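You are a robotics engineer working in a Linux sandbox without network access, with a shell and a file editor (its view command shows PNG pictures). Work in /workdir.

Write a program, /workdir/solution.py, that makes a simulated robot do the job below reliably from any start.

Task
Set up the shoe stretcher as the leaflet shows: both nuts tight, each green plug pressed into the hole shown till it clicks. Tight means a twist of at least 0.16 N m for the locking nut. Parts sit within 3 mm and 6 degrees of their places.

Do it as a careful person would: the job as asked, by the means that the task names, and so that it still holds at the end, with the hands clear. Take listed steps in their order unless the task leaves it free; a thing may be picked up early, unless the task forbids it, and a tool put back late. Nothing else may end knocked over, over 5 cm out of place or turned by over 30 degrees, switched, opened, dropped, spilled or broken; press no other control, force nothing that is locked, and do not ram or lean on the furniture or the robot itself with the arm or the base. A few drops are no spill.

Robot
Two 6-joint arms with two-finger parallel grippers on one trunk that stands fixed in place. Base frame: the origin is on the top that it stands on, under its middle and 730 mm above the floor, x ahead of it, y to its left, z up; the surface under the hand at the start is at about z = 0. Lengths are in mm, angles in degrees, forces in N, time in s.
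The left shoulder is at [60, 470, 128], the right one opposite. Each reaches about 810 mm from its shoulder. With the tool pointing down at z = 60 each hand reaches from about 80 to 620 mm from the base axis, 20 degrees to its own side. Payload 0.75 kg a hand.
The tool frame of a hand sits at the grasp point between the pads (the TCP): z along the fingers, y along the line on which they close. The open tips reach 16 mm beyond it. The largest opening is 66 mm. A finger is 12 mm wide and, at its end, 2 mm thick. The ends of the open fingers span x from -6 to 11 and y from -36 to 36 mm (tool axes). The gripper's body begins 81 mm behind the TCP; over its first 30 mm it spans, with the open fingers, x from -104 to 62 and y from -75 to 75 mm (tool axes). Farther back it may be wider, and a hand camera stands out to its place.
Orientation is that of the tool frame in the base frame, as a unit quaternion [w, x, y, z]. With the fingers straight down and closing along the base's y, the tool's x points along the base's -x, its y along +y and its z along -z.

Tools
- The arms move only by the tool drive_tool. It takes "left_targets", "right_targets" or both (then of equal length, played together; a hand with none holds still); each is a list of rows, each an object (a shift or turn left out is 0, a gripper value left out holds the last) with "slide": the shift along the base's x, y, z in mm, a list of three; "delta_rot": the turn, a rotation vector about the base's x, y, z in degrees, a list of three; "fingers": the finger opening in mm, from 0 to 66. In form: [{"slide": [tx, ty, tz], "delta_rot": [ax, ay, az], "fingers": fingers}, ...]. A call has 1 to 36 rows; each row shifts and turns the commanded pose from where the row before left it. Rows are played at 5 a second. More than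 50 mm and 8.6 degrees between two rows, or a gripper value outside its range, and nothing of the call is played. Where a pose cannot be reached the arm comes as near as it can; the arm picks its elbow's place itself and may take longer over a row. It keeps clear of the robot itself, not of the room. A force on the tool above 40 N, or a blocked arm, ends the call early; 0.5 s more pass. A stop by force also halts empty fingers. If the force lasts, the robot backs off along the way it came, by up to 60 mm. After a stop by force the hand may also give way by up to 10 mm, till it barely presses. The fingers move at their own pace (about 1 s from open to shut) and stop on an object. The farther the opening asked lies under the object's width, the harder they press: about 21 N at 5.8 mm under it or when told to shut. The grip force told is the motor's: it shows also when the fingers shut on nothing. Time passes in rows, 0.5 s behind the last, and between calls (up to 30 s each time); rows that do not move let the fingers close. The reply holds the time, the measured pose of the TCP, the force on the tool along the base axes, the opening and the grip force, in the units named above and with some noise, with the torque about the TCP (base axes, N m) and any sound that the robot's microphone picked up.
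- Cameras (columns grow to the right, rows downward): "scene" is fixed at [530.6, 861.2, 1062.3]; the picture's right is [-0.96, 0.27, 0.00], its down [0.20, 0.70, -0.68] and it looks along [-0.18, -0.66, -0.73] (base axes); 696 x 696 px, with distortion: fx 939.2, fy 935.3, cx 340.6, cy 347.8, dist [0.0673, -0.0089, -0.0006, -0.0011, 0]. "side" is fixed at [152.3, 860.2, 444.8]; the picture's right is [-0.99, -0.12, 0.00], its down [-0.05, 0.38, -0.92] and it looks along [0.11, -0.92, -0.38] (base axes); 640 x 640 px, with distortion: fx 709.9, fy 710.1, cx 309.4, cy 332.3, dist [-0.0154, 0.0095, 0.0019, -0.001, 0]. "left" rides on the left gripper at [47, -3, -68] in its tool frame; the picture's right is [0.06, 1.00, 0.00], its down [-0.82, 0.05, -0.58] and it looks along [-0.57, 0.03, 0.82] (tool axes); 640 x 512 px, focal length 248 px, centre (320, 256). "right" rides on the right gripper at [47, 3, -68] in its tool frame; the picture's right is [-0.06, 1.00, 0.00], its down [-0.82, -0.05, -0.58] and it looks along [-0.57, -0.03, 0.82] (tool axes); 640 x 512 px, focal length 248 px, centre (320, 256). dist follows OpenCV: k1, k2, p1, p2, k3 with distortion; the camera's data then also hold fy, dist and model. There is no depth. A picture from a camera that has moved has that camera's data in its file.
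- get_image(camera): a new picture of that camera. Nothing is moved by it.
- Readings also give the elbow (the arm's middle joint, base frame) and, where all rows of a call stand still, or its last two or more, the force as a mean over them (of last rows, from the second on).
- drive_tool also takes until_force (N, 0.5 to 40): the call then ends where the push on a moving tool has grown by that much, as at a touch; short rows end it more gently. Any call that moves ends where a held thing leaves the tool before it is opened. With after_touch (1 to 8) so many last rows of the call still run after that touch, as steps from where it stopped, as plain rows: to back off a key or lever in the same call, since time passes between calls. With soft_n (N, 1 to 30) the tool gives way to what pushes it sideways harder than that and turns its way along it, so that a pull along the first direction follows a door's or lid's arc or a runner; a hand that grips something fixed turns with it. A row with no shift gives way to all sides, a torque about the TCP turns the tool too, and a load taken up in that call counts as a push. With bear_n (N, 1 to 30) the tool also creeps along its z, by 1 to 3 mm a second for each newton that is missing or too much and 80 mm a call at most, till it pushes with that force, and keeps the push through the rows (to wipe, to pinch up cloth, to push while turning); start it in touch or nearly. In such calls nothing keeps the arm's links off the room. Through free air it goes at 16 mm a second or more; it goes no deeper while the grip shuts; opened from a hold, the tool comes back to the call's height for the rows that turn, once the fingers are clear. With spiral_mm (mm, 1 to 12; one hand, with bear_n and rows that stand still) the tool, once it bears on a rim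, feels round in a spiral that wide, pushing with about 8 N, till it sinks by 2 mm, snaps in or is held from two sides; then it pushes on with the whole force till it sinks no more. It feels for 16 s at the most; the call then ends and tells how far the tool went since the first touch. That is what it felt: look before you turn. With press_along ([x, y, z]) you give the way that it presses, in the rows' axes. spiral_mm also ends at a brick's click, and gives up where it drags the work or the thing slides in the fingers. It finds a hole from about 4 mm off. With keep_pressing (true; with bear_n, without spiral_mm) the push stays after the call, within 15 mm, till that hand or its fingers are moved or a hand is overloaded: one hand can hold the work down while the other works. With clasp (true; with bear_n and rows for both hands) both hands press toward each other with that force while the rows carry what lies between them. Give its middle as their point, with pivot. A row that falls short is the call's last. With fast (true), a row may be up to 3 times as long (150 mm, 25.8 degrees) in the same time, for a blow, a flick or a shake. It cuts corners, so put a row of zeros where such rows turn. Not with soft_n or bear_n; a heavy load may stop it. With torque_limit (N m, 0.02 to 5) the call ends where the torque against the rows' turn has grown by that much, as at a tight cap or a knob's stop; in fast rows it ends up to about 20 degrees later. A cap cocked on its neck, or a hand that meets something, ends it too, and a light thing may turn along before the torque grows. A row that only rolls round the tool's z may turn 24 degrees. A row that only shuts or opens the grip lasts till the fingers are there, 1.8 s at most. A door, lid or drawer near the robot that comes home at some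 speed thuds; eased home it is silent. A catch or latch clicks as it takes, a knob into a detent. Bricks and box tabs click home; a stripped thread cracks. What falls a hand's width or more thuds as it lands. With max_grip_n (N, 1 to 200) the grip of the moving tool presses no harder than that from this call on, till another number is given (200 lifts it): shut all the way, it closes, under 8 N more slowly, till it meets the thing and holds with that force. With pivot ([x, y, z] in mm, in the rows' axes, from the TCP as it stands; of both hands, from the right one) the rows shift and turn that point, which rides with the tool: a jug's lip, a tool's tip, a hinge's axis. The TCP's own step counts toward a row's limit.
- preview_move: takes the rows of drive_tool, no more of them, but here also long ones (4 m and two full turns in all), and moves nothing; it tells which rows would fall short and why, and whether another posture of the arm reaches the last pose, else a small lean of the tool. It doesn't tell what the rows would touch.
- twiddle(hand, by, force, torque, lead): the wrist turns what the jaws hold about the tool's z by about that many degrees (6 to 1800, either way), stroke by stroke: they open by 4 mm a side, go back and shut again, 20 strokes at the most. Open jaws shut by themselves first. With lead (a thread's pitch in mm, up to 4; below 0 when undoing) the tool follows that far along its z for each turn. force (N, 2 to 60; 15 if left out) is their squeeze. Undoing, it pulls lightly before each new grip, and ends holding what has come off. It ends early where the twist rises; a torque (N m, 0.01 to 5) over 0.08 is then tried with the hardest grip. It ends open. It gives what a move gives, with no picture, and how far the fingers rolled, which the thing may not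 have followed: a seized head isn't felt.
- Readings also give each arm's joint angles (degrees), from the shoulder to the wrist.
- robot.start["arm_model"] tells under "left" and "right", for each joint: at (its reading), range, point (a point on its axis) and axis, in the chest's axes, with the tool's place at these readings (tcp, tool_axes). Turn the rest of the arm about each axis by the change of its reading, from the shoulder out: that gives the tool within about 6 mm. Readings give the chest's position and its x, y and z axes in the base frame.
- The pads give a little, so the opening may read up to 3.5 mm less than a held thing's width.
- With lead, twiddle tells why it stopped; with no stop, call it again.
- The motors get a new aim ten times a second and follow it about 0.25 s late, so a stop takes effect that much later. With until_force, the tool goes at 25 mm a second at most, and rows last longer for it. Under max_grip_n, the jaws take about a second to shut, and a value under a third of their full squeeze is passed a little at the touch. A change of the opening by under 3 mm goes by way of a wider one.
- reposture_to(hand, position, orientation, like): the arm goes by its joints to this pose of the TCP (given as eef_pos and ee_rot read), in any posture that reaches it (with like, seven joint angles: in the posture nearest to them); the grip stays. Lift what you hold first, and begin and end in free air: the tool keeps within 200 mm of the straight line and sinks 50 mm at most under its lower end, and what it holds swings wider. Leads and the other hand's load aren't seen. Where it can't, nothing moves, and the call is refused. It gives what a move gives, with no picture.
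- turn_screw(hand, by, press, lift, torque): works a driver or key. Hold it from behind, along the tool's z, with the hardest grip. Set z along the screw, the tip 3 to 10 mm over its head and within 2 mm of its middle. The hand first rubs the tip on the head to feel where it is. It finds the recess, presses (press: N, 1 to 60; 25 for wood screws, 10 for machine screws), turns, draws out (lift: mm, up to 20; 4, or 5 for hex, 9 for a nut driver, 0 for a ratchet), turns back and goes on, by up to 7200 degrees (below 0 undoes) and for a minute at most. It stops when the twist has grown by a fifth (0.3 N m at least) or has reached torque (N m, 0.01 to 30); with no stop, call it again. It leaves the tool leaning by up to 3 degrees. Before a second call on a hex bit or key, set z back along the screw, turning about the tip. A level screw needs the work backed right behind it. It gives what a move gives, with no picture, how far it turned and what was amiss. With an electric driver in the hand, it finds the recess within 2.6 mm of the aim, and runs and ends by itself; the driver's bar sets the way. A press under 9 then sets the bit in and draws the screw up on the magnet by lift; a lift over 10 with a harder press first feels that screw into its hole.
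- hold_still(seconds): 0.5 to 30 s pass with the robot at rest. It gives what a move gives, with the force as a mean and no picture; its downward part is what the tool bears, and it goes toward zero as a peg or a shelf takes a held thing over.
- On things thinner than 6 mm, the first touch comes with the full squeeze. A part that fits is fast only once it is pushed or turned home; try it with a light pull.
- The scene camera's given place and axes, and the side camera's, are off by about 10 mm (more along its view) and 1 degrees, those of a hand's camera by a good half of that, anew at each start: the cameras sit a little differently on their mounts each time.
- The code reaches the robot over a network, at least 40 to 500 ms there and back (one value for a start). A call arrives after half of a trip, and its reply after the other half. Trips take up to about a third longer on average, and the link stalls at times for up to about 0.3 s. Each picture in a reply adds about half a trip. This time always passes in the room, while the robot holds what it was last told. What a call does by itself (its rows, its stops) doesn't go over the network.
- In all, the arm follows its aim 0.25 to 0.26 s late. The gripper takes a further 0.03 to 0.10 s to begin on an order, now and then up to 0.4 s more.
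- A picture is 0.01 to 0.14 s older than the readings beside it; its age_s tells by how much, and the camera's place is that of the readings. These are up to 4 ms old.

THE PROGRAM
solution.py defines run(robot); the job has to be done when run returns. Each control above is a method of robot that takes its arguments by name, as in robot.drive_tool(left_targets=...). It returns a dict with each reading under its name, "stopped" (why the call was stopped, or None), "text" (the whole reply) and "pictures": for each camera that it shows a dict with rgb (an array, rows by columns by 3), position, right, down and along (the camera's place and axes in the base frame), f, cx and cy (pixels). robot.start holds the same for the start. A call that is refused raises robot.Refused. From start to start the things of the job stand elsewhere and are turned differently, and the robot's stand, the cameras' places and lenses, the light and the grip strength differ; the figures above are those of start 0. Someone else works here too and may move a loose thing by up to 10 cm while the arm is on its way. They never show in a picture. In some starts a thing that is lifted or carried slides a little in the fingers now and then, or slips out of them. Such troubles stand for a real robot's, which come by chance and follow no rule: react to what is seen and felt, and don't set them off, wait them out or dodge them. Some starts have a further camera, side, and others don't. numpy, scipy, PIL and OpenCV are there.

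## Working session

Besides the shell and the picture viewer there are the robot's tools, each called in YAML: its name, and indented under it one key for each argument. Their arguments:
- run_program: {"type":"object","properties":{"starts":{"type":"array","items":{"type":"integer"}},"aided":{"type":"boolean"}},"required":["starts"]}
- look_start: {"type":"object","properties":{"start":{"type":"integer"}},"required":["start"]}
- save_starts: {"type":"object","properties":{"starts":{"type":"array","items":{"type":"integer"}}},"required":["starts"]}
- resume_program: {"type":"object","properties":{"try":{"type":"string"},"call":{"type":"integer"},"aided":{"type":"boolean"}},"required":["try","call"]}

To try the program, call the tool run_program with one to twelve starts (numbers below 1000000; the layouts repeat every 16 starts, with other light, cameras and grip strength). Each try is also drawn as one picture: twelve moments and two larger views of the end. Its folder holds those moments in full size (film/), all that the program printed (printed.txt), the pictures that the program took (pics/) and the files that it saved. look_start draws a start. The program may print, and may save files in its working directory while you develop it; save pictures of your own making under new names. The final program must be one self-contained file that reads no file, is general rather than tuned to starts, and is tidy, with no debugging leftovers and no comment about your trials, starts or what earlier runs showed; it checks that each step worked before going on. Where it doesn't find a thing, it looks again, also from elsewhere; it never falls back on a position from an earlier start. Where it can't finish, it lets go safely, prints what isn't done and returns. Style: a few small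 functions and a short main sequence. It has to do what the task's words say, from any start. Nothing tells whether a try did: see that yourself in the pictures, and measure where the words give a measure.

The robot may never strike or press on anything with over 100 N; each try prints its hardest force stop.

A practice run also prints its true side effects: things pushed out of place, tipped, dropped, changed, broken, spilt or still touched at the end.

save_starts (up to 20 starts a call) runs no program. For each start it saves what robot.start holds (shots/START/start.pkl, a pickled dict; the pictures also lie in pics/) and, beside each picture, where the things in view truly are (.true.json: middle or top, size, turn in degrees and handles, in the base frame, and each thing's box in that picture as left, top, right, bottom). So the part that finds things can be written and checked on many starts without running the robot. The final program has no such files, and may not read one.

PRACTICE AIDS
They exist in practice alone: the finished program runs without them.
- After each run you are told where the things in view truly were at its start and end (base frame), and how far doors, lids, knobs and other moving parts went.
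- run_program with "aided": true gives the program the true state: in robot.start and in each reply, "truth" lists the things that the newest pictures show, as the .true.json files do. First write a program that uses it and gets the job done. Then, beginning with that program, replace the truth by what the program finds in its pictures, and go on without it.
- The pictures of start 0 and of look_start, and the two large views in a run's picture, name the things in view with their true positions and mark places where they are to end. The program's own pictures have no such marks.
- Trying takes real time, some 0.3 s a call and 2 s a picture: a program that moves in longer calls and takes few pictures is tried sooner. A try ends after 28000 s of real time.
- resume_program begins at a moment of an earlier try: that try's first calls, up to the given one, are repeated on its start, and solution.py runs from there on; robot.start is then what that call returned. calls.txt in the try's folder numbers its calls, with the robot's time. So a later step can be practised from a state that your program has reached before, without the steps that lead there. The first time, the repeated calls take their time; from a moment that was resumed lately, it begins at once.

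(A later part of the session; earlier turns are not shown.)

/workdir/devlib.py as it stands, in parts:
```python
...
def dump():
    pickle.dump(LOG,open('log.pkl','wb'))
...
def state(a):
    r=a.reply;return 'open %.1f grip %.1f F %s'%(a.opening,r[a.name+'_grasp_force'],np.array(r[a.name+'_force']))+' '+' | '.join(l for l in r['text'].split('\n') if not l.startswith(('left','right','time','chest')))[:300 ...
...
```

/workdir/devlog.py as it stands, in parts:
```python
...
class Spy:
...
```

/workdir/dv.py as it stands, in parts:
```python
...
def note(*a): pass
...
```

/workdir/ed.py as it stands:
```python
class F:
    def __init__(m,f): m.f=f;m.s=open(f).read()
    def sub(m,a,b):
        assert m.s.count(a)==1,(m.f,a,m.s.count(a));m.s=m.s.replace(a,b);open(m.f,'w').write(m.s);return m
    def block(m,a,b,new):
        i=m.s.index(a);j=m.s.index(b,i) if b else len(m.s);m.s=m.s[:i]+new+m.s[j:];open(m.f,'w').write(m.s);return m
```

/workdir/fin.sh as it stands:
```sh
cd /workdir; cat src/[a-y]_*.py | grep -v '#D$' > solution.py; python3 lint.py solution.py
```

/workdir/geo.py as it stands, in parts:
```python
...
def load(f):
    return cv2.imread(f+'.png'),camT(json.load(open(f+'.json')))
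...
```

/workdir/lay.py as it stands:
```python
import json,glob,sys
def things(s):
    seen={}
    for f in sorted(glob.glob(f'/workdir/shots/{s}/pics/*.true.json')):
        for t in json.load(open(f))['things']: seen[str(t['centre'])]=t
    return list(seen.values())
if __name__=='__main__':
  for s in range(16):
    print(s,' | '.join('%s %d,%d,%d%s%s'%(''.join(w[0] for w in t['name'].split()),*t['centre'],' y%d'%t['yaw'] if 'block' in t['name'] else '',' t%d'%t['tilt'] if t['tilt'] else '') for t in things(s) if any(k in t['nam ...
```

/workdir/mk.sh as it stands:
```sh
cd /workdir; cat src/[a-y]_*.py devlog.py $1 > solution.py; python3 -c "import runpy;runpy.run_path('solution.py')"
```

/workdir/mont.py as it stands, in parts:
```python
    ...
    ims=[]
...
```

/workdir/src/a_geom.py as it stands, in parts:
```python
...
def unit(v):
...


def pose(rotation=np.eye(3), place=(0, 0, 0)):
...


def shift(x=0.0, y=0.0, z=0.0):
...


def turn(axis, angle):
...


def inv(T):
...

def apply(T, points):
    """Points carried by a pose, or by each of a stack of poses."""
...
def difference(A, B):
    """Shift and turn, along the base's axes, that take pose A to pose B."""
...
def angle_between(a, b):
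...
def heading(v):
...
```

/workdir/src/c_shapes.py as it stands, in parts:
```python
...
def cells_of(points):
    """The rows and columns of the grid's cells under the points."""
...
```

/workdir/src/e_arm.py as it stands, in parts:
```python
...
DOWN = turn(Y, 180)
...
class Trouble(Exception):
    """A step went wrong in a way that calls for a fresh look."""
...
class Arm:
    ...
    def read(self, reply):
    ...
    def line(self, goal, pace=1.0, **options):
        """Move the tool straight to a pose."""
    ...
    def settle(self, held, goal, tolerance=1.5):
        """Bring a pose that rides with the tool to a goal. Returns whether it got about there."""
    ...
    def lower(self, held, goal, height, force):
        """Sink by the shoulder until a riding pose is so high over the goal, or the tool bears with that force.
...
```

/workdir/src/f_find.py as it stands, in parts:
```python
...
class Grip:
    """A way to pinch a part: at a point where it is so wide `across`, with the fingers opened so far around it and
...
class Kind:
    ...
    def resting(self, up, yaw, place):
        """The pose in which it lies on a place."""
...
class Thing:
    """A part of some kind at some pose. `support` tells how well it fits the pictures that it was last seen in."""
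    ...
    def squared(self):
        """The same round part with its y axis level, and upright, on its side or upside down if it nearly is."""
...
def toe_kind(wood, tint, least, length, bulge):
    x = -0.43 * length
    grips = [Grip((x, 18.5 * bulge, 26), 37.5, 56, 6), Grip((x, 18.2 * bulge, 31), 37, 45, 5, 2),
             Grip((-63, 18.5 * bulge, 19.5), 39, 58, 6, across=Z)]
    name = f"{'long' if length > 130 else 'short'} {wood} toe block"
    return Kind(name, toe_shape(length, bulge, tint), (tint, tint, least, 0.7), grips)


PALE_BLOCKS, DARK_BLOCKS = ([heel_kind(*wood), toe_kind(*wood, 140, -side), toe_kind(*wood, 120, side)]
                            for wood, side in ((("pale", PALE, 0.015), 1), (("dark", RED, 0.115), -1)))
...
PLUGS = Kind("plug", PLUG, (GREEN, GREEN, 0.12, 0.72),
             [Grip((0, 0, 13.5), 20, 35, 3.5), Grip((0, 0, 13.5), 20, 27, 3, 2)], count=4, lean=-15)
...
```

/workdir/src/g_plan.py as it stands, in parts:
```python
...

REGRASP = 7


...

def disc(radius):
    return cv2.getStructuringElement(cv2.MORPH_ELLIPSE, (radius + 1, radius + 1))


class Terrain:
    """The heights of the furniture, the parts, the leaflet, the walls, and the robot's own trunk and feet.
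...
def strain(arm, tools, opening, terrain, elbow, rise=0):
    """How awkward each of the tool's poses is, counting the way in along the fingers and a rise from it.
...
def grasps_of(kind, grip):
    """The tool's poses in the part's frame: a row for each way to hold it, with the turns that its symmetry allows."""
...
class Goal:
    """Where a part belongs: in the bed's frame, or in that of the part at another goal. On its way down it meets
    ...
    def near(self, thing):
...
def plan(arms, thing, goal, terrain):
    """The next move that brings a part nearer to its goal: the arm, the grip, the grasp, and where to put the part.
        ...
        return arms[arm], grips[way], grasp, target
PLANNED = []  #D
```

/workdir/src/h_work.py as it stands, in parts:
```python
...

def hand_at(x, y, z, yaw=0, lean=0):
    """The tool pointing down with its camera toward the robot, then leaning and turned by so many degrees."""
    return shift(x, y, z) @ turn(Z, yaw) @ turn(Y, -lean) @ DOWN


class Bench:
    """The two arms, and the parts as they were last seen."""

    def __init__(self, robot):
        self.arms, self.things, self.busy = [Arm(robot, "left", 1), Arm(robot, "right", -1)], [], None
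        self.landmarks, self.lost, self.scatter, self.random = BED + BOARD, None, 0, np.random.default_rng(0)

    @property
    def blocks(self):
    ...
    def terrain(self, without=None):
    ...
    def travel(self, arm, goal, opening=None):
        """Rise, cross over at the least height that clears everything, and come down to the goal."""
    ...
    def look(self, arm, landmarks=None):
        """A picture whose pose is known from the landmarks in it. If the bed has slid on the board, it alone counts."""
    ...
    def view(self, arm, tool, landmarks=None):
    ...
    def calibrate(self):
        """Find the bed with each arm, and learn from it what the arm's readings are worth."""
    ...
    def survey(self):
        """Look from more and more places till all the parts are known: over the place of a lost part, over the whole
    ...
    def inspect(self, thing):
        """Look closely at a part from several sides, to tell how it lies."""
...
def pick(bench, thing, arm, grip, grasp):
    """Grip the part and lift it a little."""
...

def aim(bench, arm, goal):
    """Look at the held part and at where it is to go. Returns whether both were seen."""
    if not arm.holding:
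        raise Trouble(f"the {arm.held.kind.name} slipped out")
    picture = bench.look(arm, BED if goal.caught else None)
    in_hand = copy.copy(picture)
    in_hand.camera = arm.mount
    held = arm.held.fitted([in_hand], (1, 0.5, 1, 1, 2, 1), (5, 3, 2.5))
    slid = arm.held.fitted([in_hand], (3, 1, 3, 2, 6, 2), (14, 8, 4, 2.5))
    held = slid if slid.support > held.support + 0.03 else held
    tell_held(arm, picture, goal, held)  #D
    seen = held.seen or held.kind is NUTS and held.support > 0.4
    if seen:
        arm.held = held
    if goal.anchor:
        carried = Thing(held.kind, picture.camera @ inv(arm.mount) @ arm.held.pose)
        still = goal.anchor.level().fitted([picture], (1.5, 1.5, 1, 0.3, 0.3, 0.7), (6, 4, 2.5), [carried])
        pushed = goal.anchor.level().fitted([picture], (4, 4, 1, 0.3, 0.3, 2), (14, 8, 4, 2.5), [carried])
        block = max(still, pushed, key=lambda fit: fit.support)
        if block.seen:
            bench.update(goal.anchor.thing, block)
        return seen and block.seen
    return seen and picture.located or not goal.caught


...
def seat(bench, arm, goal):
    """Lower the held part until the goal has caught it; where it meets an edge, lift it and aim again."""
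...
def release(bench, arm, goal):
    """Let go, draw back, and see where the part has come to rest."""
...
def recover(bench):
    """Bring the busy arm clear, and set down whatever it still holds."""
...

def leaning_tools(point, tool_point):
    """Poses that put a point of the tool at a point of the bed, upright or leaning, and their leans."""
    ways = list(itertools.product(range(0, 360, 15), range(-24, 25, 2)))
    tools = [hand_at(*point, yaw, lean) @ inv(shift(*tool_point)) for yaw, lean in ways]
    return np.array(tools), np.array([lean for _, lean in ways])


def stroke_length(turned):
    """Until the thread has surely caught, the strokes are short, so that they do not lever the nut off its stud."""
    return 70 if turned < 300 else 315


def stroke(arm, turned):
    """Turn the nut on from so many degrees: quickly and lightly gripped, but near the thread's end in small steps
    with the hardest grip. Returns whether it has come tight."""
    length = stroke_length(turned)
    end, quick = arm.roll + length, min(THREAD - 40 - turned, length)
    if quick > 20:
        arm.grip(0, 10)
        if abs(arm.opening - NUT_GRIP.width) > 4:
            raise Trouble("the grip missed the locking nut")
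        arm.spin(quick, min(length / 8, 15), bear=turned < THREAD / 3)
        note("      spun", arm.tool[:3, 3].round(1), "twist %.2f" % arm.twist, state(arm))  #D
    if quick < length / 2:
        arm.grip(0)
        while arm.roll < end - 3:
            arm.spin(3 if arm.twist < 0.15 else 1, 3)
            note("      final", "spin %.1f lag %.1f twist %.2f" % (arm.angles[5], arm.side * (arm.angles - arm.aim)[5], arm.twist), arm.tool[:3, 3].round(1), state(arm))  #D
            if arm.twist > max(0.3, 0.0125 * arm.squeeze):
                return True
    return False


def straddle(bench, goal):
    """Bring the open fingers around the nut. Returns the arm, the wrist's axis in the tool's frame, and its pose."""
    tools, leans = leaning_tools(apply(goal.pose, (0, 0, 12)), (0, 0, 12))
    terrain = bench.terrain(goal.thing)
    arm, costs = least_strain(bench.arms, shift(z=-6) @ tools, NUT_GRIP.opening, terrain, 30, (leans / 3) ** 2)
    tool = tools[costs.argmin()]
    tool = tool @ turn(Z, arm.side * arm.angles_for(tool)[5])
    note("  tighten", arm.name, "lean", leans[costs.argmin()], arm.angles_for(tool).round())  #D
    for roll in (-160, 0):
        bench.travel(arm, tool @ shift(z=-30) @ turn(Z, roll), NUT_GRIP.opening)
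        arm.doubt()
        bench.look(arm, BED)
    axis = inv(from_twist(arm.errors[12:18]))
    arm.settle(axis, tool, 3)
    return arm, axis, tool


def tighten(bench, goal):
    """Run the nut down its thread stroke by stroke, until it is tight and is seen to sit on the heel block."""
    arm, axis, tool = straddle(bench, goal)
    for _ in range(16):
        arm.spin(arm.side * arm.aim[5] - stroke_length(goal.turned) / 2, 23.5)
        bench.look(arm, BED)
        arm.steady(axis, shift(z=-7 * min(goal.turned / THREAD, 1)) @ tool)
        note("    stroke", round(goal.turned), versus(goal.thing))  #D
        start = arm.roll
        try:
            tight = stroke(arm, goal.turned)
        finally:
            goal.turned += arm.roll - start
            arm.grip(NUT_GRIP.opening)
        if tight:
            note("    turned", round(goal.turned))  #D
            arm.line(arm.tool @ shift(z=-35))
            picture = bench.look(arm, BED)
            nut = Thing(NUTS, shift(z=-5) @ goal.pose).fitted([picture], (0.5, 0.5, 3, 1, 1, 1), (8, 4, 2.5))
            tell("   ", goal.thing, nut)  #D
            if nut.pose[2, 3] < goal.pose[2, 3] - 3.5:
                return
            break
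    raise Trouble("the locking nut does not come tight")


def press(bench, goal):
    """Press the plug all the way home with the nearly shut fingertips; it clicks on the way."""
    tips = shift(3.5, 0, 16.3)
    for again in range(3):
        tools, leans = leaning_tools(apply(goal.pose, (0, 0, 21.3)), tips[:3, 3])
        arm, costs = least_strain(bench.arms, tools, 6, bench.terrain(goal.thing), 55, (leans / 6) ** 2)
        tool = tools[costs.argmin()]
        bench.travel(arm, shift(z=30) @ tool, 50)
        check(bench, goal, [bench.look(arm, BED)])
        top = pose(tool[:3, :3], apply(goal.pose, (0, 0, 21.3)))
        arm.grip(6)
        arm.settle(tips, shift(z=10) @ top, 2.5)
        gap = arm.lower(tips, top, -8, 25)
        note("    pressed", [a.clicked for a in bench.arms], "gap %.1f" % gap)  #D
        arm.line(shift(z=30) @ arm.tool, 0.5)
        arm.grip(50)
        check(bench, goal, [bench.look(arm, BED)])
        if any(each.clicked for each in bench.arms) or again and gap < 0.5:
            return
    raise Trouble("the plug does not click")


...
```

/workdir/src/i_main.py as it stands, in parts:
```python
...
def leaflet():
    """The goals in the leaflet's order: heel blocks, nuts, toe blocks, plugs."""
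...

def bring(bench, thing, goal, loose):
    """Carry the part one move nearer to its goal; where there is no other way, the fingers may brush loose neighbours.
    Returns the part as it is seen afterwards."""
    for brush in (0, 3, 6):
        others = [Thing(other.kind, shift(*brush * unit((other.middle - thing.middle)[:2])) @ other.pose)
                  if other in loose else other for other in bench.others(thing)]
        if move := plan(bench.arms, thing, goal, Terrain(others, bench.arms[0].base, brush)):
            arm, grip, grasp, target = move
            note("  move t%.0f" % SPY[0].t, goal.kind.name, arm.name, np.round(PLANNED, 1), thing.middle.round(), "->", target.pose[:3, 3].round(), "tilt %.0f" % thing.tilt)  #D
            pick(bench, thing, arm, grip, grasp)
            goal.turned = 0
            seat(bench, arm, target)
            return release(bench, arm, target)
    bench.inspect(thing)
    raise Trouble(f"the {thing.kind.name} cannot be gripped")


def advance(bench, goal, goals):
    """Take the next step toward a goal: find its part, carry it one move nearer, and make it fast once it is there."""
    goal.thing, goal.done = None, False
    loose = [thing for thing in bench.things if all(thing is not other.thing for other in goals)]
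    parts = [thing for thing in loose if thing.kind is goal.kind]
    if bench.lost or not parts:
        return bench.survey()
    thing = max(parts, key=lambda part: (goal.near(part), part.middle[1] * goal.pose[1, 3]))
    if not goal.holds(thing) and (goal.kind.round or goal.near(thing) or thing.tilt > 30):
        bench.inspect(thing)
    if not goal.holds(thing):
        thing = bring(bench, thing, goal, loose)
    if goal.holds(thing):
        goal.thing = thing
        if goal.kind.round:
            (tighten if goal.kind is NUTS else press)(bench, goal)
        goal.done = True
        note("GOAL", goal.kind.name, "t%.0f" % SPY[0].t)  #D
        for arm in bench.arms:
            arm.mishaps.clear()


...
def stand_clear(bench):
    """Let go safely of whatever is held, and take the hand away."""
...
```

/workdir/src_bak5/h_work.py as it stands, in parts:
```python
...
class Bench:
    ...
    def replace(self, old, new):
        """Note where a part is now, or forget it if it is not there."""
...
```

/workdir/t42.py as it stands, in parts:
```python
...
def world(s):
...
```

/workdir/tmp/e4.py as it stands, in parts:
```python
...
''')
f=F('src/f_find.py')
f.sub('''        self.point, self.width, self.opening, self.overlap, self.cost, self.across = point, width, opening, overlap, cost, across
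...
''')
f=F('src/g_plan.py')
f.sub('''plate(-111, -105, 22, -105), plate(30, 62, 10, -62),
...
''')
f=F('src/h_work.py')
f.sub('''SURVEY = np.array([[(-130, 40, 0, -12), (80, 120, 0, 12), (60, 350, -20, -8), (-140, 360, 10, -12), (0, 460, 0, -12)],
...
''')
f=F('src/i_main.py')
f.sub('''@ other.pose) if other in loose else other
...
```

```bash
cd /workdir && cat runs/0{26,27,28,35,36}_*/log.txt | grep TROUBLE | sed 's/(.*//' | cut -c1-80 | sort | uniq -c | sort -rn; ls -d runs/0{26,27,28,35,36}_* | wc -l; cat > t94.py <<'EOF'
# Monte Carlo: things displaced like 'someone' does -> can they be gripped? failures are pickled
from dv import *
from t42 import world
def feasible(arms,thing,goal,things,loose):
    for brush in (0, 3, 6):
        others = [Thing(o.kind, shift(*brush * unit((o.middle - thing.middle)[:2])) @ o.pose) if o in loose else o for o in things]
        if plan(arms, thing, goal, Terrain(others, arms[0].base, brush)): return brush
    return -1
if __name__=='__main__':
  rng=np.random.default_rng(int(sys.argv[1]));stat={};fails=[];N=int(sys.argv[2])
  for s in range(16):
    arms,things=world(s);goals=leaflet();t0=time.process_time();out=''
    for gi,g in enumerate(goals):
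        loose=[t for t in things if all(t is not h.thing for h in goals)]
        th=max([t for t in loose if t.kind is g.kind],key=lambda t:g.pose[1,3]*t.middle[1]);things.remove(th)
        ter=Terrain(things,arms[0].base);near=cv2.dilate(ter.heights[0],disc(2))
        for n in range(N):
            for _ in range(200):
                d=rng.uniform(28,100);a=rng.uniform(0,6.28);place=np.r_[th.middle[:2]+d*np.array([np.cos(a),np.sin(a)]),0]
                if th.kind is PLUGS: T=PLUGS.resting(turn(Y,rng.choice([180,180,45,63,90,112,126,150]))[:3,2],rng.uniform(0,360),place)
                else: T=th.kind.resting(Z,heading(th.pose[:3,0])+rng.normal()*7,place)
                P=apply(T,th.kind.skin);c=cells_of(P);h0=ter.heights[0][cells_of(place)]
                if h0<20 and (near[c]<=h0+P[:,2]+.1).all() and (ter.heights[0][c]==h0).mean()>.7: break
            else: continue
            t=Thing(th.kind,shift(z=h0)@T);t=t.squared() if t.kind.round else t;m=feasible(arms,t,g,things,loose)
            key=th.kind.name.split()[-2] if 'block' in th.kind.name else th.kind.name
            stat.setdefault(key,[]).append(m)
            if m<0: out+=' [%s %s t%.0f]'%(key,t.middle.round(),t.tilt);fails.append((s,gi,t.pose))
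        g.thing=Thing(g.kind,g.pose);things.append(g.thing)
    print(s,'%.0fs'%(time.process_time()-t0),out,flush=True)
  print({k:(len(v),[v.count(x) for x in (-1,0,3,6)]) for k,v in stat.items()})
  pickle.dump(fails,open('tmp/fails%s.pkl'%sys.argv[1],'wb'))
EOF
(timeout 560 python3 t94.py 0 3 > o0.txt 2>&1 &) ; timeout 560 python3 t94.py 1 3 > o1.txt 2>&1; sleep 5; cat o0.txt o1.txt
```

```text
     13   TROUBLE the grip missed the locking nut
     11   TROUBLE the long dark toe block cannot be gripped
     11   TROUBLE the locking nut cannot be gripped
     10   TROUBLE the locking nut is not where it was
      9   TROUBLE the plug is not where it was
      9   TROUBLE the pale heel block is not where it was
      8   TROUBLE out of reach
      6   TROUBLE the plug does not go in
      5   TROUBLE stopped in row 3 
      4   TROUBLE the grip missed the plug
      4   TROUBLE the dark heel block is not where it was
      4   TROUBLE stopped in row 5 
      3   TROUBLE the short dark toe block is not where it was
      2   TROUBLE the short pale toe block is not where it was
      2   TROUBLE the long dark toe block is not where it was
      2   TROUBLE stopped in row 4 
      1   TROUBLE the short dark toe block cannot be gripped
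      1   TROUBLE the plug cannot be gripped
      1   TROUBLE the pale heel block does not go in
      1   TROUBLE the long pale toe block is not where it was
      1   TROUBLE the long dark toe block does not come along
      1   TROUBLE stopped in row 7 
      1   TROUBLE stopped in row 6 
      1   TROUBLE stopped in row 2 
      1   TROUBLE stopped in row 19 
      1   TROUBLE stopped in row 17 
      1   TROUBLE stopped in row 12 
      1   TROUBLE stopped in row 11 
      1   TROUBLE stopped in row 1 
      1   TROUBLE row 3 steps farther than a row can; nothing moved
54
0 20s 
1 21s  [plug [176. 264.  12.] t45]
2 16s  [plug [-169.  342.    9.] t150]
3 19s 
4 22s 
5 16s  [plug [126. 433.   9.] t126]
6 18s 
7 15s  [toe [  72. -220.   38.] t0]
8 19s 
9 16s 
10 16s 
11 18s 
12 13s 
13 21s  [toe [  92. -224.   38.] t0]
14 18s  [toe [-243.  113.   26.] t0]
15 16s  [plug [ -51. -148.   24.] t63]
{'heel': (96, [0, 95, 1, 0]), 'locking nut': (96, [0, 96, 0, 0]), 'toe': (192, [3, 185, 3, 1]), 'plug': (192, [4, 187, 1, 0])}
0 19s 
1 9s  [plug [170. 386.   9.] t126]
2 20s  [toe [  40. -224.   38.] t0]
3 20s 
4 17s 
5 15s  [plug [ 159. -433.   10.] t90] [plug [121. 432.   9.] t126]
6 18s  [heel [  68. -328.   32.] t0]
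7 19s 
8 16s  [toe [-255.   70.   26.] t0] [toe [-269.   23.   26.] t0] [toe [  83. -219.   38.] t0]
9 15s  [plug [ -60. -432.   10.] t90]
10 19s 
11 20s 
12 17s 
13 18s 
14 15s  [toe [-277.   95.   26.] t0]
15 18s 
{'heel': (96, [1, 92, 1, 2]), 'locking nut': (96, [0, 96, 0, 0]), 'toe': (192, [5, 185, 2, 0]), 'plug': (192, [4, 188, 0, 0])}
```

```bash
cd /workdir && cp -r src src_bak14 && python3 - <<'EOF'
s=open('t94.py').read()
s=s.replace('''def feasible(arms,thing,goal,things,loose):
''','''def feasible(arms,thing,goal,things,loose,ter=None):
    g=thing.kind.grips[0]
    if ter and min(strain(a,thing.pose@grasps_of(thing.kind,g),g.opening,ter,45).min() for a in arms)<4: return 0
''').replace('m=feasible(arms,t,g,things,loose)','m=feasible(arms,t,g,things,loose,ter)')
open('t94.py','w').write(s)
EOF
(timeout 570 python3 t94.py 2 10 > o0.txt 2>&1 &) ; timeout 570 python3 t94.py 3 10 > o1.txt 2>&1; sleep 3; cat o0.txt o1.txt | tr -s ' '
```

```text
0 2s 
1 8s [heel [ 25. -316. 32.] t0] [heel [ 10. -315. 32.] t0] [toe [ 58. 220. 38.] t0] [plug [172. 147. 10.] t90]
2 5s [toe [ 52. -221. 38.] t0] [toe [ 23. -223. 38.] t0] [plug [ -85. -437. 12.] t63] [plug [ -7. -392. 21.] t126] [plug [-171. -262. 9.] t150]
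3 7s [plug [-99. 146. 21.] t126]
4 4s [toe [ 71. 221. 38.] t0]
5 7s [toe [ 88. 218. 38.] t0]
6 4s [plug [-167. -305. 9.] t150]
7 3s [toe [ -1. -224. 38.] t0]
8 5s [toe [-244. 26. 26.] t0] [toe [-261. 15. 26.] t0] [plug [-152. -91. 22.] t90]
9 9s [heel [ 99. 311. 32.] t0] [toe [ 98. 220. 38.] t0]
10 8s [plug [-167. 77. 9.] t126]
11 9s [toe [-280. -2. 26.] t0]
12 10s [toe [ 62. 219. 38.] t0]
13 15s [toe [ 95. -223. 38.] t0]
14 8s [toe [-252. 91. 26.] t0] [toe [ 75. -222. 38.] t0] [plug [-169. -342. 10.] t90] [plug [ -14. -392. 21.] t126]
15 9s [toe [-205. -364. 26.] t0] [toe [-199. -386. 26.] t0] [plug [ -32. -150. 22.] t112]
{'heel': (320, [3, 308, 7, 2]), 'locking nut': (320, [0, 320, 0, 0]), 'toe': (640, [16, 615, 7, 2]), 'plug': (640, [11, 627, 2, 0])}
0 10s [toe [ 87. 221. 38.] t0] [plug [175. 295. 12.] t63]
1 7s [toe [ 90. 223. 38.] t0]
2 9s [toe [ 89. 219. 38.] t0] [plug [ -55. -432. 10.] t112]
3 4s [plug [-97. 151. 24.] t63]
4 9s [toe [ 76. 219. 38.] t0]
5 8s [toe [ 88. -221. 38.] t0] [toe [ 51. -221. 38.] t0] [plug [121. 434. 9.] t126]
6 6s [heel [ 93. -325. 32.] t0] [toe [ 74. 220. 38.] t0]
7 6s [toe [ 87. -222. 38.] t0]
8 11s [toe [-243. 9. 26.] t0] [toe [-290. 132. 26.] t0]
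9 10s [toe [ 62. -222. 38.] t0] [plug [ -56. -431. 10.] t112]
10 5s [plug [-138. -433. 10.] t90]
11 11s [locking nut [-172. 57. 10.] t0] [toe [-288. -5. 26.] t0] [plug [-171. -409. 9.] t150] [plug [-273. -298. 9.] t150]
12 12s [plug [-169. -407. 10.] t112]
13 11s [locking nut [ -91. -438. 10.] t0] [toe [ 76. 220. 38.] t0] [toe [ 46. -223. 38.] t0]
14 13s [toe [-272. 126. 26.] t0] [plug [-179. -401. 10.] t90]
15 6s 
{'heel': (320, [1, 311, 7, 1]), 'locking nut': (320, [2, 318, 0, 0]), 'toe': (640, [15, 608, 9, 8]), 'plug': (640, [10, 627, 2, 1])}
```

```bash
cd /workdir && cat > tmp/e5.py <<'EOF'
from ed import F
f=F('src/f_find.py')
f.sub('''             Grip((-63, 18.5 * bulge, 19.5), 39, 58, 6, across=Z)]
''','''             Grip((-63, 18.5 * bulge, 19.5), 39, 58, 6, across=Z),
             Grip((-0.23 * length, 17.8 * bulge, 33), 35.5, 44, 5, 14),
             Grip((-0.65 * length, 18 * bulge, 24), 36, 44, 5, 14)]
''')
f=F('src/g_plan.py')
f.sub('''REGRASP = 7
''','''REGRASP, TIPS = 7, shift(3.5, 0, 16.3)
''')
f.sub('''def disc(radius):''','''def hand_at(x, y, z, yaw=0, lean=0):
    """The tool pointing down with its camera toward the robot, then leaning and turned by so many degrees."""
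    return shift(x, y, z) @ turn(Z, yaw) @ turn(Y, -lean) @ DOWN


def leaning_tools(point, held):
    """Poses that put a pose that rides with the tool at a point, upright or leaning, and their leans."""
    ways = list(itertools.product(range(0, 360, 15), range(-24, 25, 2)))
    return np.array([hand_at(*point, yaw, lean) for yaw, lean in ways]) @ inv(held), np.array(ways)[:, 1]


def disc(radius):''')
f.sub('''PLANNED = []  #D
''','''PLANNED = []  #D


def pushes(arms, thing, others):
    """The ways for the shut fingertips to push a part toward free space: the cost, the arm, its pose and its stroke."""
    around, amid = (Terrain(things, arms[0].base, 6) for things in (others, [*others, thing]))
    skin, size = apply(thing.pose, thing.kind.skin), thing.kind.size
    for angle, height, length in itertools.product(range(0, 360, 30), (7, 14), np.array([0.25, 0.5]) * size + 15):
        way = turn(Z, heading(thing.pose[:3, 0]) + angle)[:3, 0]
        room = around.room(skin + 3 * Z + np.linspace(0, length, 6)[:, None, None] * way)
        if (room < 0).sum(1).max() <= (room[0] < 0).sum():
            run_up = 10 + size / 8
            start = thing.middle - way * (run_up + ((thing.middle - skin) @ way).max())
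            tools, stroke = leaning_tools((*start[:2], skin[:, 2].min() + height), TIPS)[0], way * (run_up + length)
            crowded = (14 - around.room(skin + 14 * Z + way * length)).mean()
            for arm in arms:
                costs = strain(arm, tools, 0, amid, 45) + strain(arm, shift(*stroke) @ tools, 0, around, 45)
                yield costs.min() + 3 * crowded, arm, tools[costs.argmin()], stroke
''')
f=F('src/h_work.py')
f.block('def hand_at(','class Bench','')
f.block('def leaning_tools(','def stroke_length','')
f.sub('leaning_tools(apply(goal.pose, (0, 0, 12)), (0, 0, 12))','leaning_tools(apply(goal.pose, (0, 0, 12)), shift(z=12))')
f.sub('    tips = shift(3.5, 0, 16.3)\n','')
f.sub('tips[:3, 3])','TIPS)').sub('arm.settle(tips,','arm.settle(TIPS,').sub('arm.lower(tips,','arm.lower(TIPS,')
EOF
PYTHONPATH=. python3 tmp/e5.py; cat > t95.py <<'EOF'
from dv import *
from t42 import world
from t94 import feasible
def scene(s,gi,T):
    arms,things=world(s);goals=leaflet()
    for i,g in enumerate(goals):
        loose=[t for t in things if all(t is not h.thing for h in goals)]
        th=max([t for t in loose if t.kind is g.kind],key=lambda t:g.pose[1,3]*t.middle[1]);things.remove(th)
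        if i==gi: return arms,things,loose,g,Thing(th.kind,T)
        g.thing=Thing(g.kind,g.pose);things.append(g.thing)
if __name__=='__main__':
  F=sum((pickle.load(open(f,'rb')) for f in sorted(glob.glob('tmp/fails*.pkl'))),[])
  for k,(s,gi,T) in list(enumerate(F))[int(sys.argv[1])::2]:
    arms,things,loose,g,t=scene(s,gi,T);m=feasible(arms,t,g,things,loose);out='%d %d %s %s t%.0f h%.0f: '%(k,s,t.kind.name,t.middle.round(),t.tilt,heading(t.pose[:3,2 if t.kind.round else 0]))
    if m>=0: print(out,'grip',PLANNED[4],'brush',m,'%.0f'%PLANNED[0]);continue
    t0=time.process_time();c,arm,tool,stroke=min(pushes(arms,t,things),key=lambda p:p[0],default=(np.inf,)*4);t0=time.process_time()-t0
    print(out,'NO PUSH' if c==np.inf else 'push %.0f %s -> %d'%(c,stroke.round(),feasible(arms,Thing(t.kind,shift(*(stroke-unit(stroke)*(10+t.kind.size/8)))@t.pose),g,things,loose)),'%.0fs'%t0,flush=True)
EOF
(timeout 570 python3 t95.py 0 > o0.txt 2>&1 &) ; timeout 570 python3 t95.py 1 > o1.txt 2>&1; sleep 20; cat o0.txt o1.txt | tr -s ' ' | sort -k3,4
```

```text
11 6 dark heel block [ 68. -328. 32.] t0 h4: push 0 [-65. -5. 0.] -> 0 1s
17 1 dark heel block [ 25. -316. 32.] t0 h-3: push 0 [ 55. -35. 0.] -> 0 1s
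18 1 dark heel block [ 10. -315. 32.] t0 h4: push 0 [-65. -5. 0.] -> 0 1s
57 6 dark heel block [ 93. -325. 32.] t0 h12: push 2 [-64. -14. 0.] -> 0 1s
65 11 locking nut [-172. 57. 10.] t0 h0: push 5 [-38. 22. 0.] -> 0 1s
70 13 locking nut [ -91. -438. 10.] t0 h0: NO PUSH 1s
14 8 long dark toe block [ 83. -219. 38.] t0 h-1: grip 3 brush 0 14
21 2 long dark toe block [ 52. -221. 38.] t0 h-1: push 0 [-96. 59. 0.] -> 0 1s
22 2 long dark toe block [ 23. -223. 38.] t0 h0: push 0 [97. 56. 0.] -> 0 1s
3 7 long dark toe block [ 72. -220. 38.] t0 h-3: grip 3 brush 3 17
30 7 long dark toe block [ -1. -224. 38.] t0 h-0: grip 4 brush 3 16
39 13 long dark toe block [ 95. -223. 38.] t0 h-17: grip 3 brush 0 14
4 13 long dark toe block [ 92. -224. 38.] t0 h-0: grip 3 brush 0 14
41 14 long dark toe block [ 75. -222. 38.] t0 h-0: grip 3 brush 0 15
54 5 long dark toe block [ 88. -221. 38.] t0 h-4: grip 3 brush 0 14
55 5 long dark toe block [ 51. -221. 38.] t0 h-1: push 0 [-97. 57. 0.] -> 0 1s
59 7 long dark toe block [ 87. -222. 38.] t0 h-8: grip 3 brush 0 14
62 9 long dark toe block [ 62. -222. 38.] t0 h-3: push 0 [-95. 61. 0.] -> 0 1s
72 13 long dark toe block [ 46. -223. 38.] t0 h-3: push 0 [-95. 61. 0.] -> 0 1s
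8 2 long dark toe block [ 40. -224. 38.] t0 h2: push 0 [-99. 53. 0.] -> 0 1s
16 14 long pale toe block [-277. 95. 26.] t0 h-54: push 1 [-12. 112. 0.] -> 0 1s
19 1 long pale toe block [ 58. 220. 38.] t0 h2: push 0 [-96. -59. 0.] -> 0 1s
27 4 long pale toe block [ 71. 221. 38.] t0 h4: push 0 [-93. -63. 0.] -> 0 1s
28 5 long pale toe block [ 88. 218. 38.] t0 h-0: grip 3 brush 0 15
35 9 long pale toe block [ 98. 220. 38.] t0 h-171: grip 3 brush 0 15
38 12 long pale toe block [ 62. 219. 38.] t0 h-0: push 0 [-98. -56. 0.] -> 0 1s
40 14 long pale toe block [-252. 91. 26.] t0 h-68: push 0 [-10. -77. 0.] -> 0 2s
47 0 long pale toe block [ 87. 221. 38.] t0 h4: grip 3 brush 0 15
49 1 long pale toe block [ 90. 223. 38.] t0 h3: grip 3 brush 0 15
5 14 long pale toe block [-243. 113. 26.] t0 h-62: push 0 [ -3. -77. 0.] -> 0 2s
50 2 long pale toe block [ 89. 219. 38.] t0 h-2: grip 3 brush 0 14
53 4 long pale toe block [ 76. 219. 38.] t0 h7: grip 4 brush 6 17
58 6 long pale toe block [ 74. 220. 38.] t0 h1: grip 3 brush 0 15
71 13 long pale toe block [ 76. 220. 38.] t0 h2: push 0 [-95. -60. 0.] -> 0 1s
73 14 long pale toe block [-272. 126. 26.] t0 h-50: push 0 [-73. 27. 0.] -> -1 2s
34 9 pale heel block [ 99. 311. 32.] t0 h-22: push 0 [-41. 51. 0.] -> 0 1s
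15 9 plug [ -60. -432. 10.] t90 h-0: push 14 [37. -0. 0.] -> -1 2s
23 2 plug [ -85. -437. 12.] t63 h-166: push 1 [ 36. -10. 0.] -> 0 2s
24 2 plug [ -7. -392. 21.] t126 h11: push 1 [-35. 12. 0.] -> 0 2s
43 14 plug [ -14. -392. 21.] t126 h-2: push 1 [33. 17. 0.] -> 0 1s
46 15 plug [ -32. -150. 22.] t112 h12: push 2 [ 36. -12. 0.] -> 0 2s
51 2 plug [ -55. -432. 10.] t112 h16: push 7 [-36. -10. 0.] -> 0 1s
6 15 plug [ -51. -148. 24.] t63 h176: push 6 [37. -3. 0.] -> -1 2s
63 9 plug [ -56. -431. 10.] t112 h61: push 13 [-37. -1. 0.] -> -1 2s
9 5 plug [ 159. -433. 10.] t90 h-170: push 0 [-29. -24. 0.] -> 0 2s
64 10 plug [-138. -433. 10.] t90 h28: push 7 [-37. 1. 0.] -> 0 2s
33 8 plug [-152. -91. 22.] t90 h75: push 4 [-10. -36. 0.] -> 0 2s
29 6 plug [-167. -305. 9.] t150 h-74: push 2 [-36. 9. 0.] -> 0 1s
36 10 plug [-167. 77. 9.] t126 h87: push 1 [-21. -31. 0.] -> 0 2s
1 2 plug [-169. 342. 9.] t150 h-66: push 1 [-15. 34. 0.] -> 0 2s
42 14 plug [-169. -342. 10.] t90 h-114: push 2 [-22. 30. 0.] -> 0 1s
69 12 plug [-169. -407. 10.] t112 h-70: push 11 [ -7. -37. 0.] -> 0 1s
25 2 plug [-171. -262. 9.] t150 h-77: push 1 [-11. -36. 0.] -> 0 1s
67 11 plug [-171. -409. 9.] t150 h-132: push 12 [ -8. -37. 0.] -> 0 1s
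74 14 plug [-179. -401. 10.] t90 h51: push 24 [ 6. 37. 0.] -> 0 1s
68 11 plug [-273. -298. 9.] t150 h-34: push 8 [-32. 2. 0.] -> 0 1s
52 3 plug [-97. 151. 24.] t63 h29: push 3 [-32. 19. 0.] -> 0 2s
26 3 plug [-99. 146. 21.] t126 h-39: push 6 [-37. 6. 0.] -> -1 2s
10 5 plug [121. 432. 9.] t126 h-42: push 6 [-37. 8. 0.] -> 0 2s
56 5 plug [121. 434. 9.] t126 h17: push 3 [-36. 8. 0.] -> 0 1s
2 5 plug [126. 433. 9.] t126 h-151: push 10 [-32. 0. 0.] -> -1 2s
7 1 plug [170. 386. 9.] t126 h-92: push 1 [20. 32. 0.] -> 0 2s
20 1 plug [172. 147. 10.] t90 h67: push 5 [ 4. -32. 0.] -> -1 0s
48 0 plug [175. 295. 12.] t63 h-65: push 3 [ -3. -37. 0.] -> -1 1s
0 1 plug [176. 264. 12.] t45 h76: push 5 [ -8. -31. 0.] -> -1 1s
44 15 short dark toe block [-205. -364. 26.] t0 h-64: grip 4 brush 0 27
45 15 short dark toe block [-199. -386. 26.] t0 h-60: push 3 [-49. 87. 0.] -> 0 0s
12 8 short pale toe block [-255. 70. 26.] t0 h81: grip 3 brush 0 16
13 8 short pale toe block [-269. 23. 26.] t0 h80: push 1 [12. 69. 0.] -> 0 1s
31 8 short pale toe block [-244. 26. 26.] t0 h80: push 0 [-45. -54. 0.] -> 0 2s
32 8 short pale toe block [-261. 15. 26.] t0 h91: grip 4 brush 0 19
37 11 short pale toe block [-280. -2. 26.] t0 h78: push 1 [67. 74. 0.] -> 0 2s
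60 8 short pale toe block [-243. 9. 26.] t0 h86: grip 4 brush 0 16
61 8 short pale toe block [-290. 132. 26.] t0 h84: grip 3 brush 0 21
66 11 short pale toe block [-288. -5. 26.] t0 h82: push 1 [62. 78. 0.] -> 0 2s
```

```bash
cd /workdir && cat > tmp/e6.py <<'EOF'
from ed import F
f=F('src/g_plan.py')
f.block('def pushes(',None,'''def pushes(arms, thing, others):
    """The ways for the shut fingertips to push a part toward free space: the cost, the arm, its pose and its stroke."""
    around, amid = (Terrain(things, arms[0].base, 6) for things in (others, [*others, thing]))
    kind, skin = thing.kind, apply(thing.pose, thing.kind.skin)
    angles = heading(thing.pose[:3, 0]) + np.arange(0, 360, 15 if kind.round else 90)
    for angle, height, length in itertools.product(angles, (7, 14), 15 + kind.size * np.array([0.15, 0.35])):
        way, run_up = turn(Z, angle)[:3, 0], 10 + kind.size / 8
        blocked = (around.room(skin + 3 * Z + np.linspace(0, length, 6)[:, None, None] * way) < 0).sum(1)
        if blocked.max() > blocked[0]:
            continue
        crowded = (14 - around.room(skin + 14 * Z + length * way)).mean()
        remote = np.sum((((thing.middle + length * way)[:2] + (40, 0)) / (150, 400)) ** 4)
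        start = thing.middle - way * (run_up + ((thing.middle - skin) @ way).max())
        tools, stroke = leaning_tools((*start[:2], skin[:, 2].min() + height), TIPS)[0], way * (run_up + length)
        for arm in arms:
            on_the_way = [strain(arm, shift(*share * stroke) @ tools, 0, around, 45) for share in (0.33, 0.67, 1)]
            costs = strain(arm, tools, 0, amid, 45) + np.max(on_the_way, 0)
            if np.isfinite(costs.min()):
                yield costs.min() + 3 * crowded + remote, arm, tools[costs.argmin()], stroke
''')
f=F('src/h_work.py')
f.sub('''def aim(bench, arm, goal):''','''def push(bench, thing):
    """Push a part that cannot be gripped gently toward free space. It has to be found again afterwards."""
    if ways := list(pushes(bench.arms, thing, bench.others(thing))):
        _, arm, tool, stroke = min(ways, key=lambda way: way[0])
        note("  push", thing.kind.name, arm.name, round(_, 1), thing.middle.round(), stroke.round(), "z", tool[:3, 2].round(2), "y", tool[:3, 1].round(2))  #D
        bench.view(arm, tool @ shift(z=-45))
        arm.grip(0)
        if arm.settle(np.eye(4), tool):
            bench.things, bench.lost = bench.others(thing), Thing(thing.kind, shift(*stroke / 2) @ thing.pose)
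            arm.line(shift(*stroke) @ tool, 0.12, until_force=20)
            note("    pushed", difference(shift(*stroke) @ tool, arm.tool).round(1), state(arm))  #D
            arm.line(shift(*-8 * unit(stroke)) @ arm.tool @ shift(z=-8), 0.3)


def aim(bench, arm, goal):''')
f.sub('def stroke(arm, turned):','def turn_nut(arm, turned):').sub('tight = stroke(arm, goal.turned)','tight = turn_nut(arm, goal.turned)')
f=F('src/i_main.py')
f.block('def bring(','def advance(','''def next_move(bench, thing, goal, loose):
    """Plan the part's next move; where there is no other way, the fingers may brush loose neighbours."""
    for brush in (0, 3, 6):
        others = [Thing(other.kind, shift(*brush * unit((other.middle - thing.middle)[:2])) @ other.pose)
                  if other in loose else other for other in bench.others(thing)]
        if move := plan(bench.arms, thing, goal, Terrain(others, bench.arms[0].base, brush)):
            return move


def bring(bench, thing, goal, loose):
    """Carry the part one move nearer to its goal. Returns the part as it is seen afterwards."""
    for _ in range(2):
        if move := next_move(bench, thing, goal, loose):
            arm, grip, grasp, target = move
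            note("  move t%.0f" % SPY[0].t, goal.kind.name, arm.name, np.round(PLANNED, 1), thing.middle.round(), "->", target.pose[:3, 3].round(), "tilt %.0f" % thing.tilt)  #D
            pick(bench, thing, arm, grip, grasp)
            goal.turned = 0
            seat(bench, arm, target)
            return release(bench, arm, target)
        bench.inspect(thing)
    push(bench, thing)
    raise Trouble(f"the {thing.kind.name} cannot be gripped")


''')
EOF
PYTHONPATH=. python3 tmp/e6.py; sh fin.sh
(timeout 570 python3 t95.py 0 > o0.txt 2>&1 &) ; timeout 570 python3 t95.py 1 > o1.txt 2>&1; sleep 20; cat o0.txt o1.txt | tr -s ' ' | sort -k3,4 | grep -v "grip\|plug.*-> 0"
```

```text
unused globals ['run']
unused attrs []
unused methods []
strain long 30
1663 lines; over 120: 0 max 120
11 6 dark heel block [ 68. -328. 32.] t0 h4: push 3 [-56. -4. 0.] -> 0 1s
17 1 dark heel block [ 25. -316. 32.] t0 h-3: push 4 [-56. 3. 0.] -> 0 1s
18 1 dark heel block [ 10. -315. 32.] t0 h4: push 1 [-56. -4. 0.] -> 0 1s
57 6 dark heel block [ 93. -325. 32.] t0 h12: push 4 [-54. -12. 0.] -> 6 1s
65 11 locking nut [-172. 57. 10.] t0 h0: push 9 [-28. 28. 0.] -> 0 5s
70 13 locking nut [ -91. -438. 10.] t0 h0: NO PUSH 4s
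21 2 long dark toe block [ 52. -221. 38.] t0 h-1: push 2 [-91. 2. 0.] -> 0 1s
22 2 long dark toe block [ 23. -223. 38.] t0 h0: push 2 [-63. -0. 0.] -> 0 1s
55 5 long dark toe block [ 51. -221. 38.] t0 h-1: push 2 [-91. 1. 0.] -> 0 1s
62 9 long dark toe block [ 62. -222. 38.] t0 h-3: push 2 [-91. 4. 0.] -> 0 1s
72 13 long dark toe block [ 46. -223. 38.] t0 h-3: push 2 [-63. 3. 0.] -> 3 1s
8 2 long dark toe block [ 40. -224. 38.] t0 h2: push 2 [-63. -2. 0.] -> 6 1s
16 14 long pale toe block [-277. 95. 26.] t0 h-54: push 5 [ 54. -74. 0.] -> 0 1s
19 1 long pale toe block [ 58. 220. 38.] t0 h2: push 1 [-91. -3. 0.] -> 0 1s
27 4 long pale toe block [ 71. 221. 38.] t0 h4: push 2 [-91. -6. 0.] -> 0 1s
38 12 long pale toe block [ 62. 219. 38.] t0 h-0: push 1 [-91. 0. 0.] -> 0 1s
40 14 long pale toe block [-252. 91. 26.] t0 h-68: push 3 [ 35. -85. 0.] -> 0 1s
5 14 long pale toe block [-243. 113. 26.] t0 h-62: push 2 [ 43. -81. 0.] -> 0 2s
71 13 long pale toe block [ 76. 220. 38.] t0 h2: push 3 [-63. -2. 0.] -> 3 1s
73 14 long pale toe block [-272. 126. 26.] t0 h-50: push 3 [ 58. -71. 0.] -> 0 2s
34 9 pale heel block [ 99. 311. 32.] t0 h-22: push 2 [-52. 21. 0.] -> 0 1s
15 9 plug [ -60. -432. 10.] t90 h-0: push 10 [-33. -9. 0.] -> -1 5s
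63 9 plug [ -56. -431. 10.] t112 h61: push 14 [-34. -1. 0.] -> -1 6s
69 12 plug [-169. -407. 10.] t112 h-70: push 14 [ -6. -34. 0.] -> -1 3s
26 3 plug [-99. 146. 21.] t126 h-39: push 7 [-34. 5. 0.] -> -1 6s
20 1 plug [172. 147. 10.] t90 h67: push 9 [ -4. -30. 0.] -> -1 1s
48 0 plug [175. 295. 12.] t63 h-65: push 8 [ -3. -30. 0.] -> -1 4s
0 1 plug [176. 264. 12.] t45 h76: push 9 [ -8. -33. 0.] -> -1 3s
45 15 short dark toe block [-199. -386. 26.] t0 h-60: push 11 [ 41. -71. 0.] -> -1 0s
13 8 short pale toe block [-269. 23. 26.] t0 h80: push 5 [10. 57. 0.] -> 0 1s
31 8 short pale toe block [-244. 26. 26.] t0 h80: push 3 [14. 81. 0.] -> 0 2s
37 11 short pale toe block [-280. -2. 26.] t0 h78: push 7 [18. 80. 0.] -> 0 1s
66 11 short pale toe block [-288. -5. 26.] t0 h82: push 14 [12. 81. 0.] -> -1 1s
```

```bash
cd /workdir && cat > tmp/e7.py <<'EOF'
from ed import F
f=F('src/h_work.py')
f.sub('''        bench.view(arm, tool @ shift(z=-45))
        arm.grip(0)
''','''        bench.travel(arm, tool @ shift(z=-45), 0)
        arm.grip(0)
        bench.look(arm)
''')
EOF
PYTHONPATH=. python3 tmp/e7.py
cat > exp_push.py <<'EOF'
CAP=3000
S=int(os.getcwd().split('start')[-1]) if 'start' in os.getcwd() else -1
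_leaflet=leaflet;_next=next_move;_pushes=pushes
if S in (134,135):
    def leaflet(): return _leaflet()[4:8]
    for i,k in enumerate(PALE_BLOCKS[1:]+DARK_BLOCKS[1:]): k.grips=[k.grips[3+(i+i//2+S)%2]];k.grips[0].cost=0
if S in (137,138,140):
    CAP=1500
    def leaflet(): return _leaflet()[4:8] if S!=138 else _leaflet()[:4]
    def tighten(b,g): pass
    TODO={137:{'long pale toe block':[90],'long dark toe block':[0],'short dark toe block':[180]},
          140:{'long pale toe block':[180],'short pale toe block':[90],'long dark toe block':[270]},
          138:{'pale heel block':[270],'dark heel block':[180,0],'locking nut':[90,270]}}[S]
    def next_move(bench,thing,goal,loose): return None if TODO.get(thing.kind.name) else _next(bench,thing,goal,loose)
    def pushes(arms,thing,others):
        if not TODO.get(thing.kind.name): return _pushes(arms,thing,others)
        a=TODO[thing.kind.name].pop(0);note('INJECT push',a);way=turn(Z,a+heading(thing.pose[:3,0]))[:3,0]
        W=[w for w in _pushes(arms,thing,[]) if angle_between(w[3],way)<5]
        return [(*w[:3],unit(w[3])*(10+thing.kind.size/8+24)) for w in W]
if S in (139,141,142):
    CAP=1500
    def run(robot):
        robot=Spy(robot);bench=Bench(robot);bench.calibrate();bench.survey();global pushes
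        for p in [t.middle for t in bench.things if t.kind is PLUGS]:
            for n in range(8):
                try:
                    thing=min([t for t in bench.things if t.kind is PLUGS],key=lambda t:np.linalg.norm(t.middle-p));bench.inspect(thing);p=thing.middle
                    g=Goal(PLUGS,shift(-60,np.sign(p[1])*180,12));m=next_move(bench,thing,g,list(bench.things));note('PLUG',p.round(),round(thing.tilt),round(heading(thing.pose[:3,2])),bool(m))
                    if m and n>1: break
                    def toward(arms,thing,others):
                        ter=bench.terrain(thing);sk=apply(thing.pose,PLUGS.skin)
                        return [(w[0]*.1+ter.room(sk+14*Z+w[3]).mean(),*w[1:]) for w in _pushes(arms,thing,others)]
                    pushes=toward if m else _pushes
                    push(bench,thing);recover(bench);bench.survey()
                except Trouble as t: note('  TROUBLE',t);recover(bench);bench.survey()
        stand_clear(bench)
EOF
sh mk.sh exp_push.py
```

```text
(no output)
```

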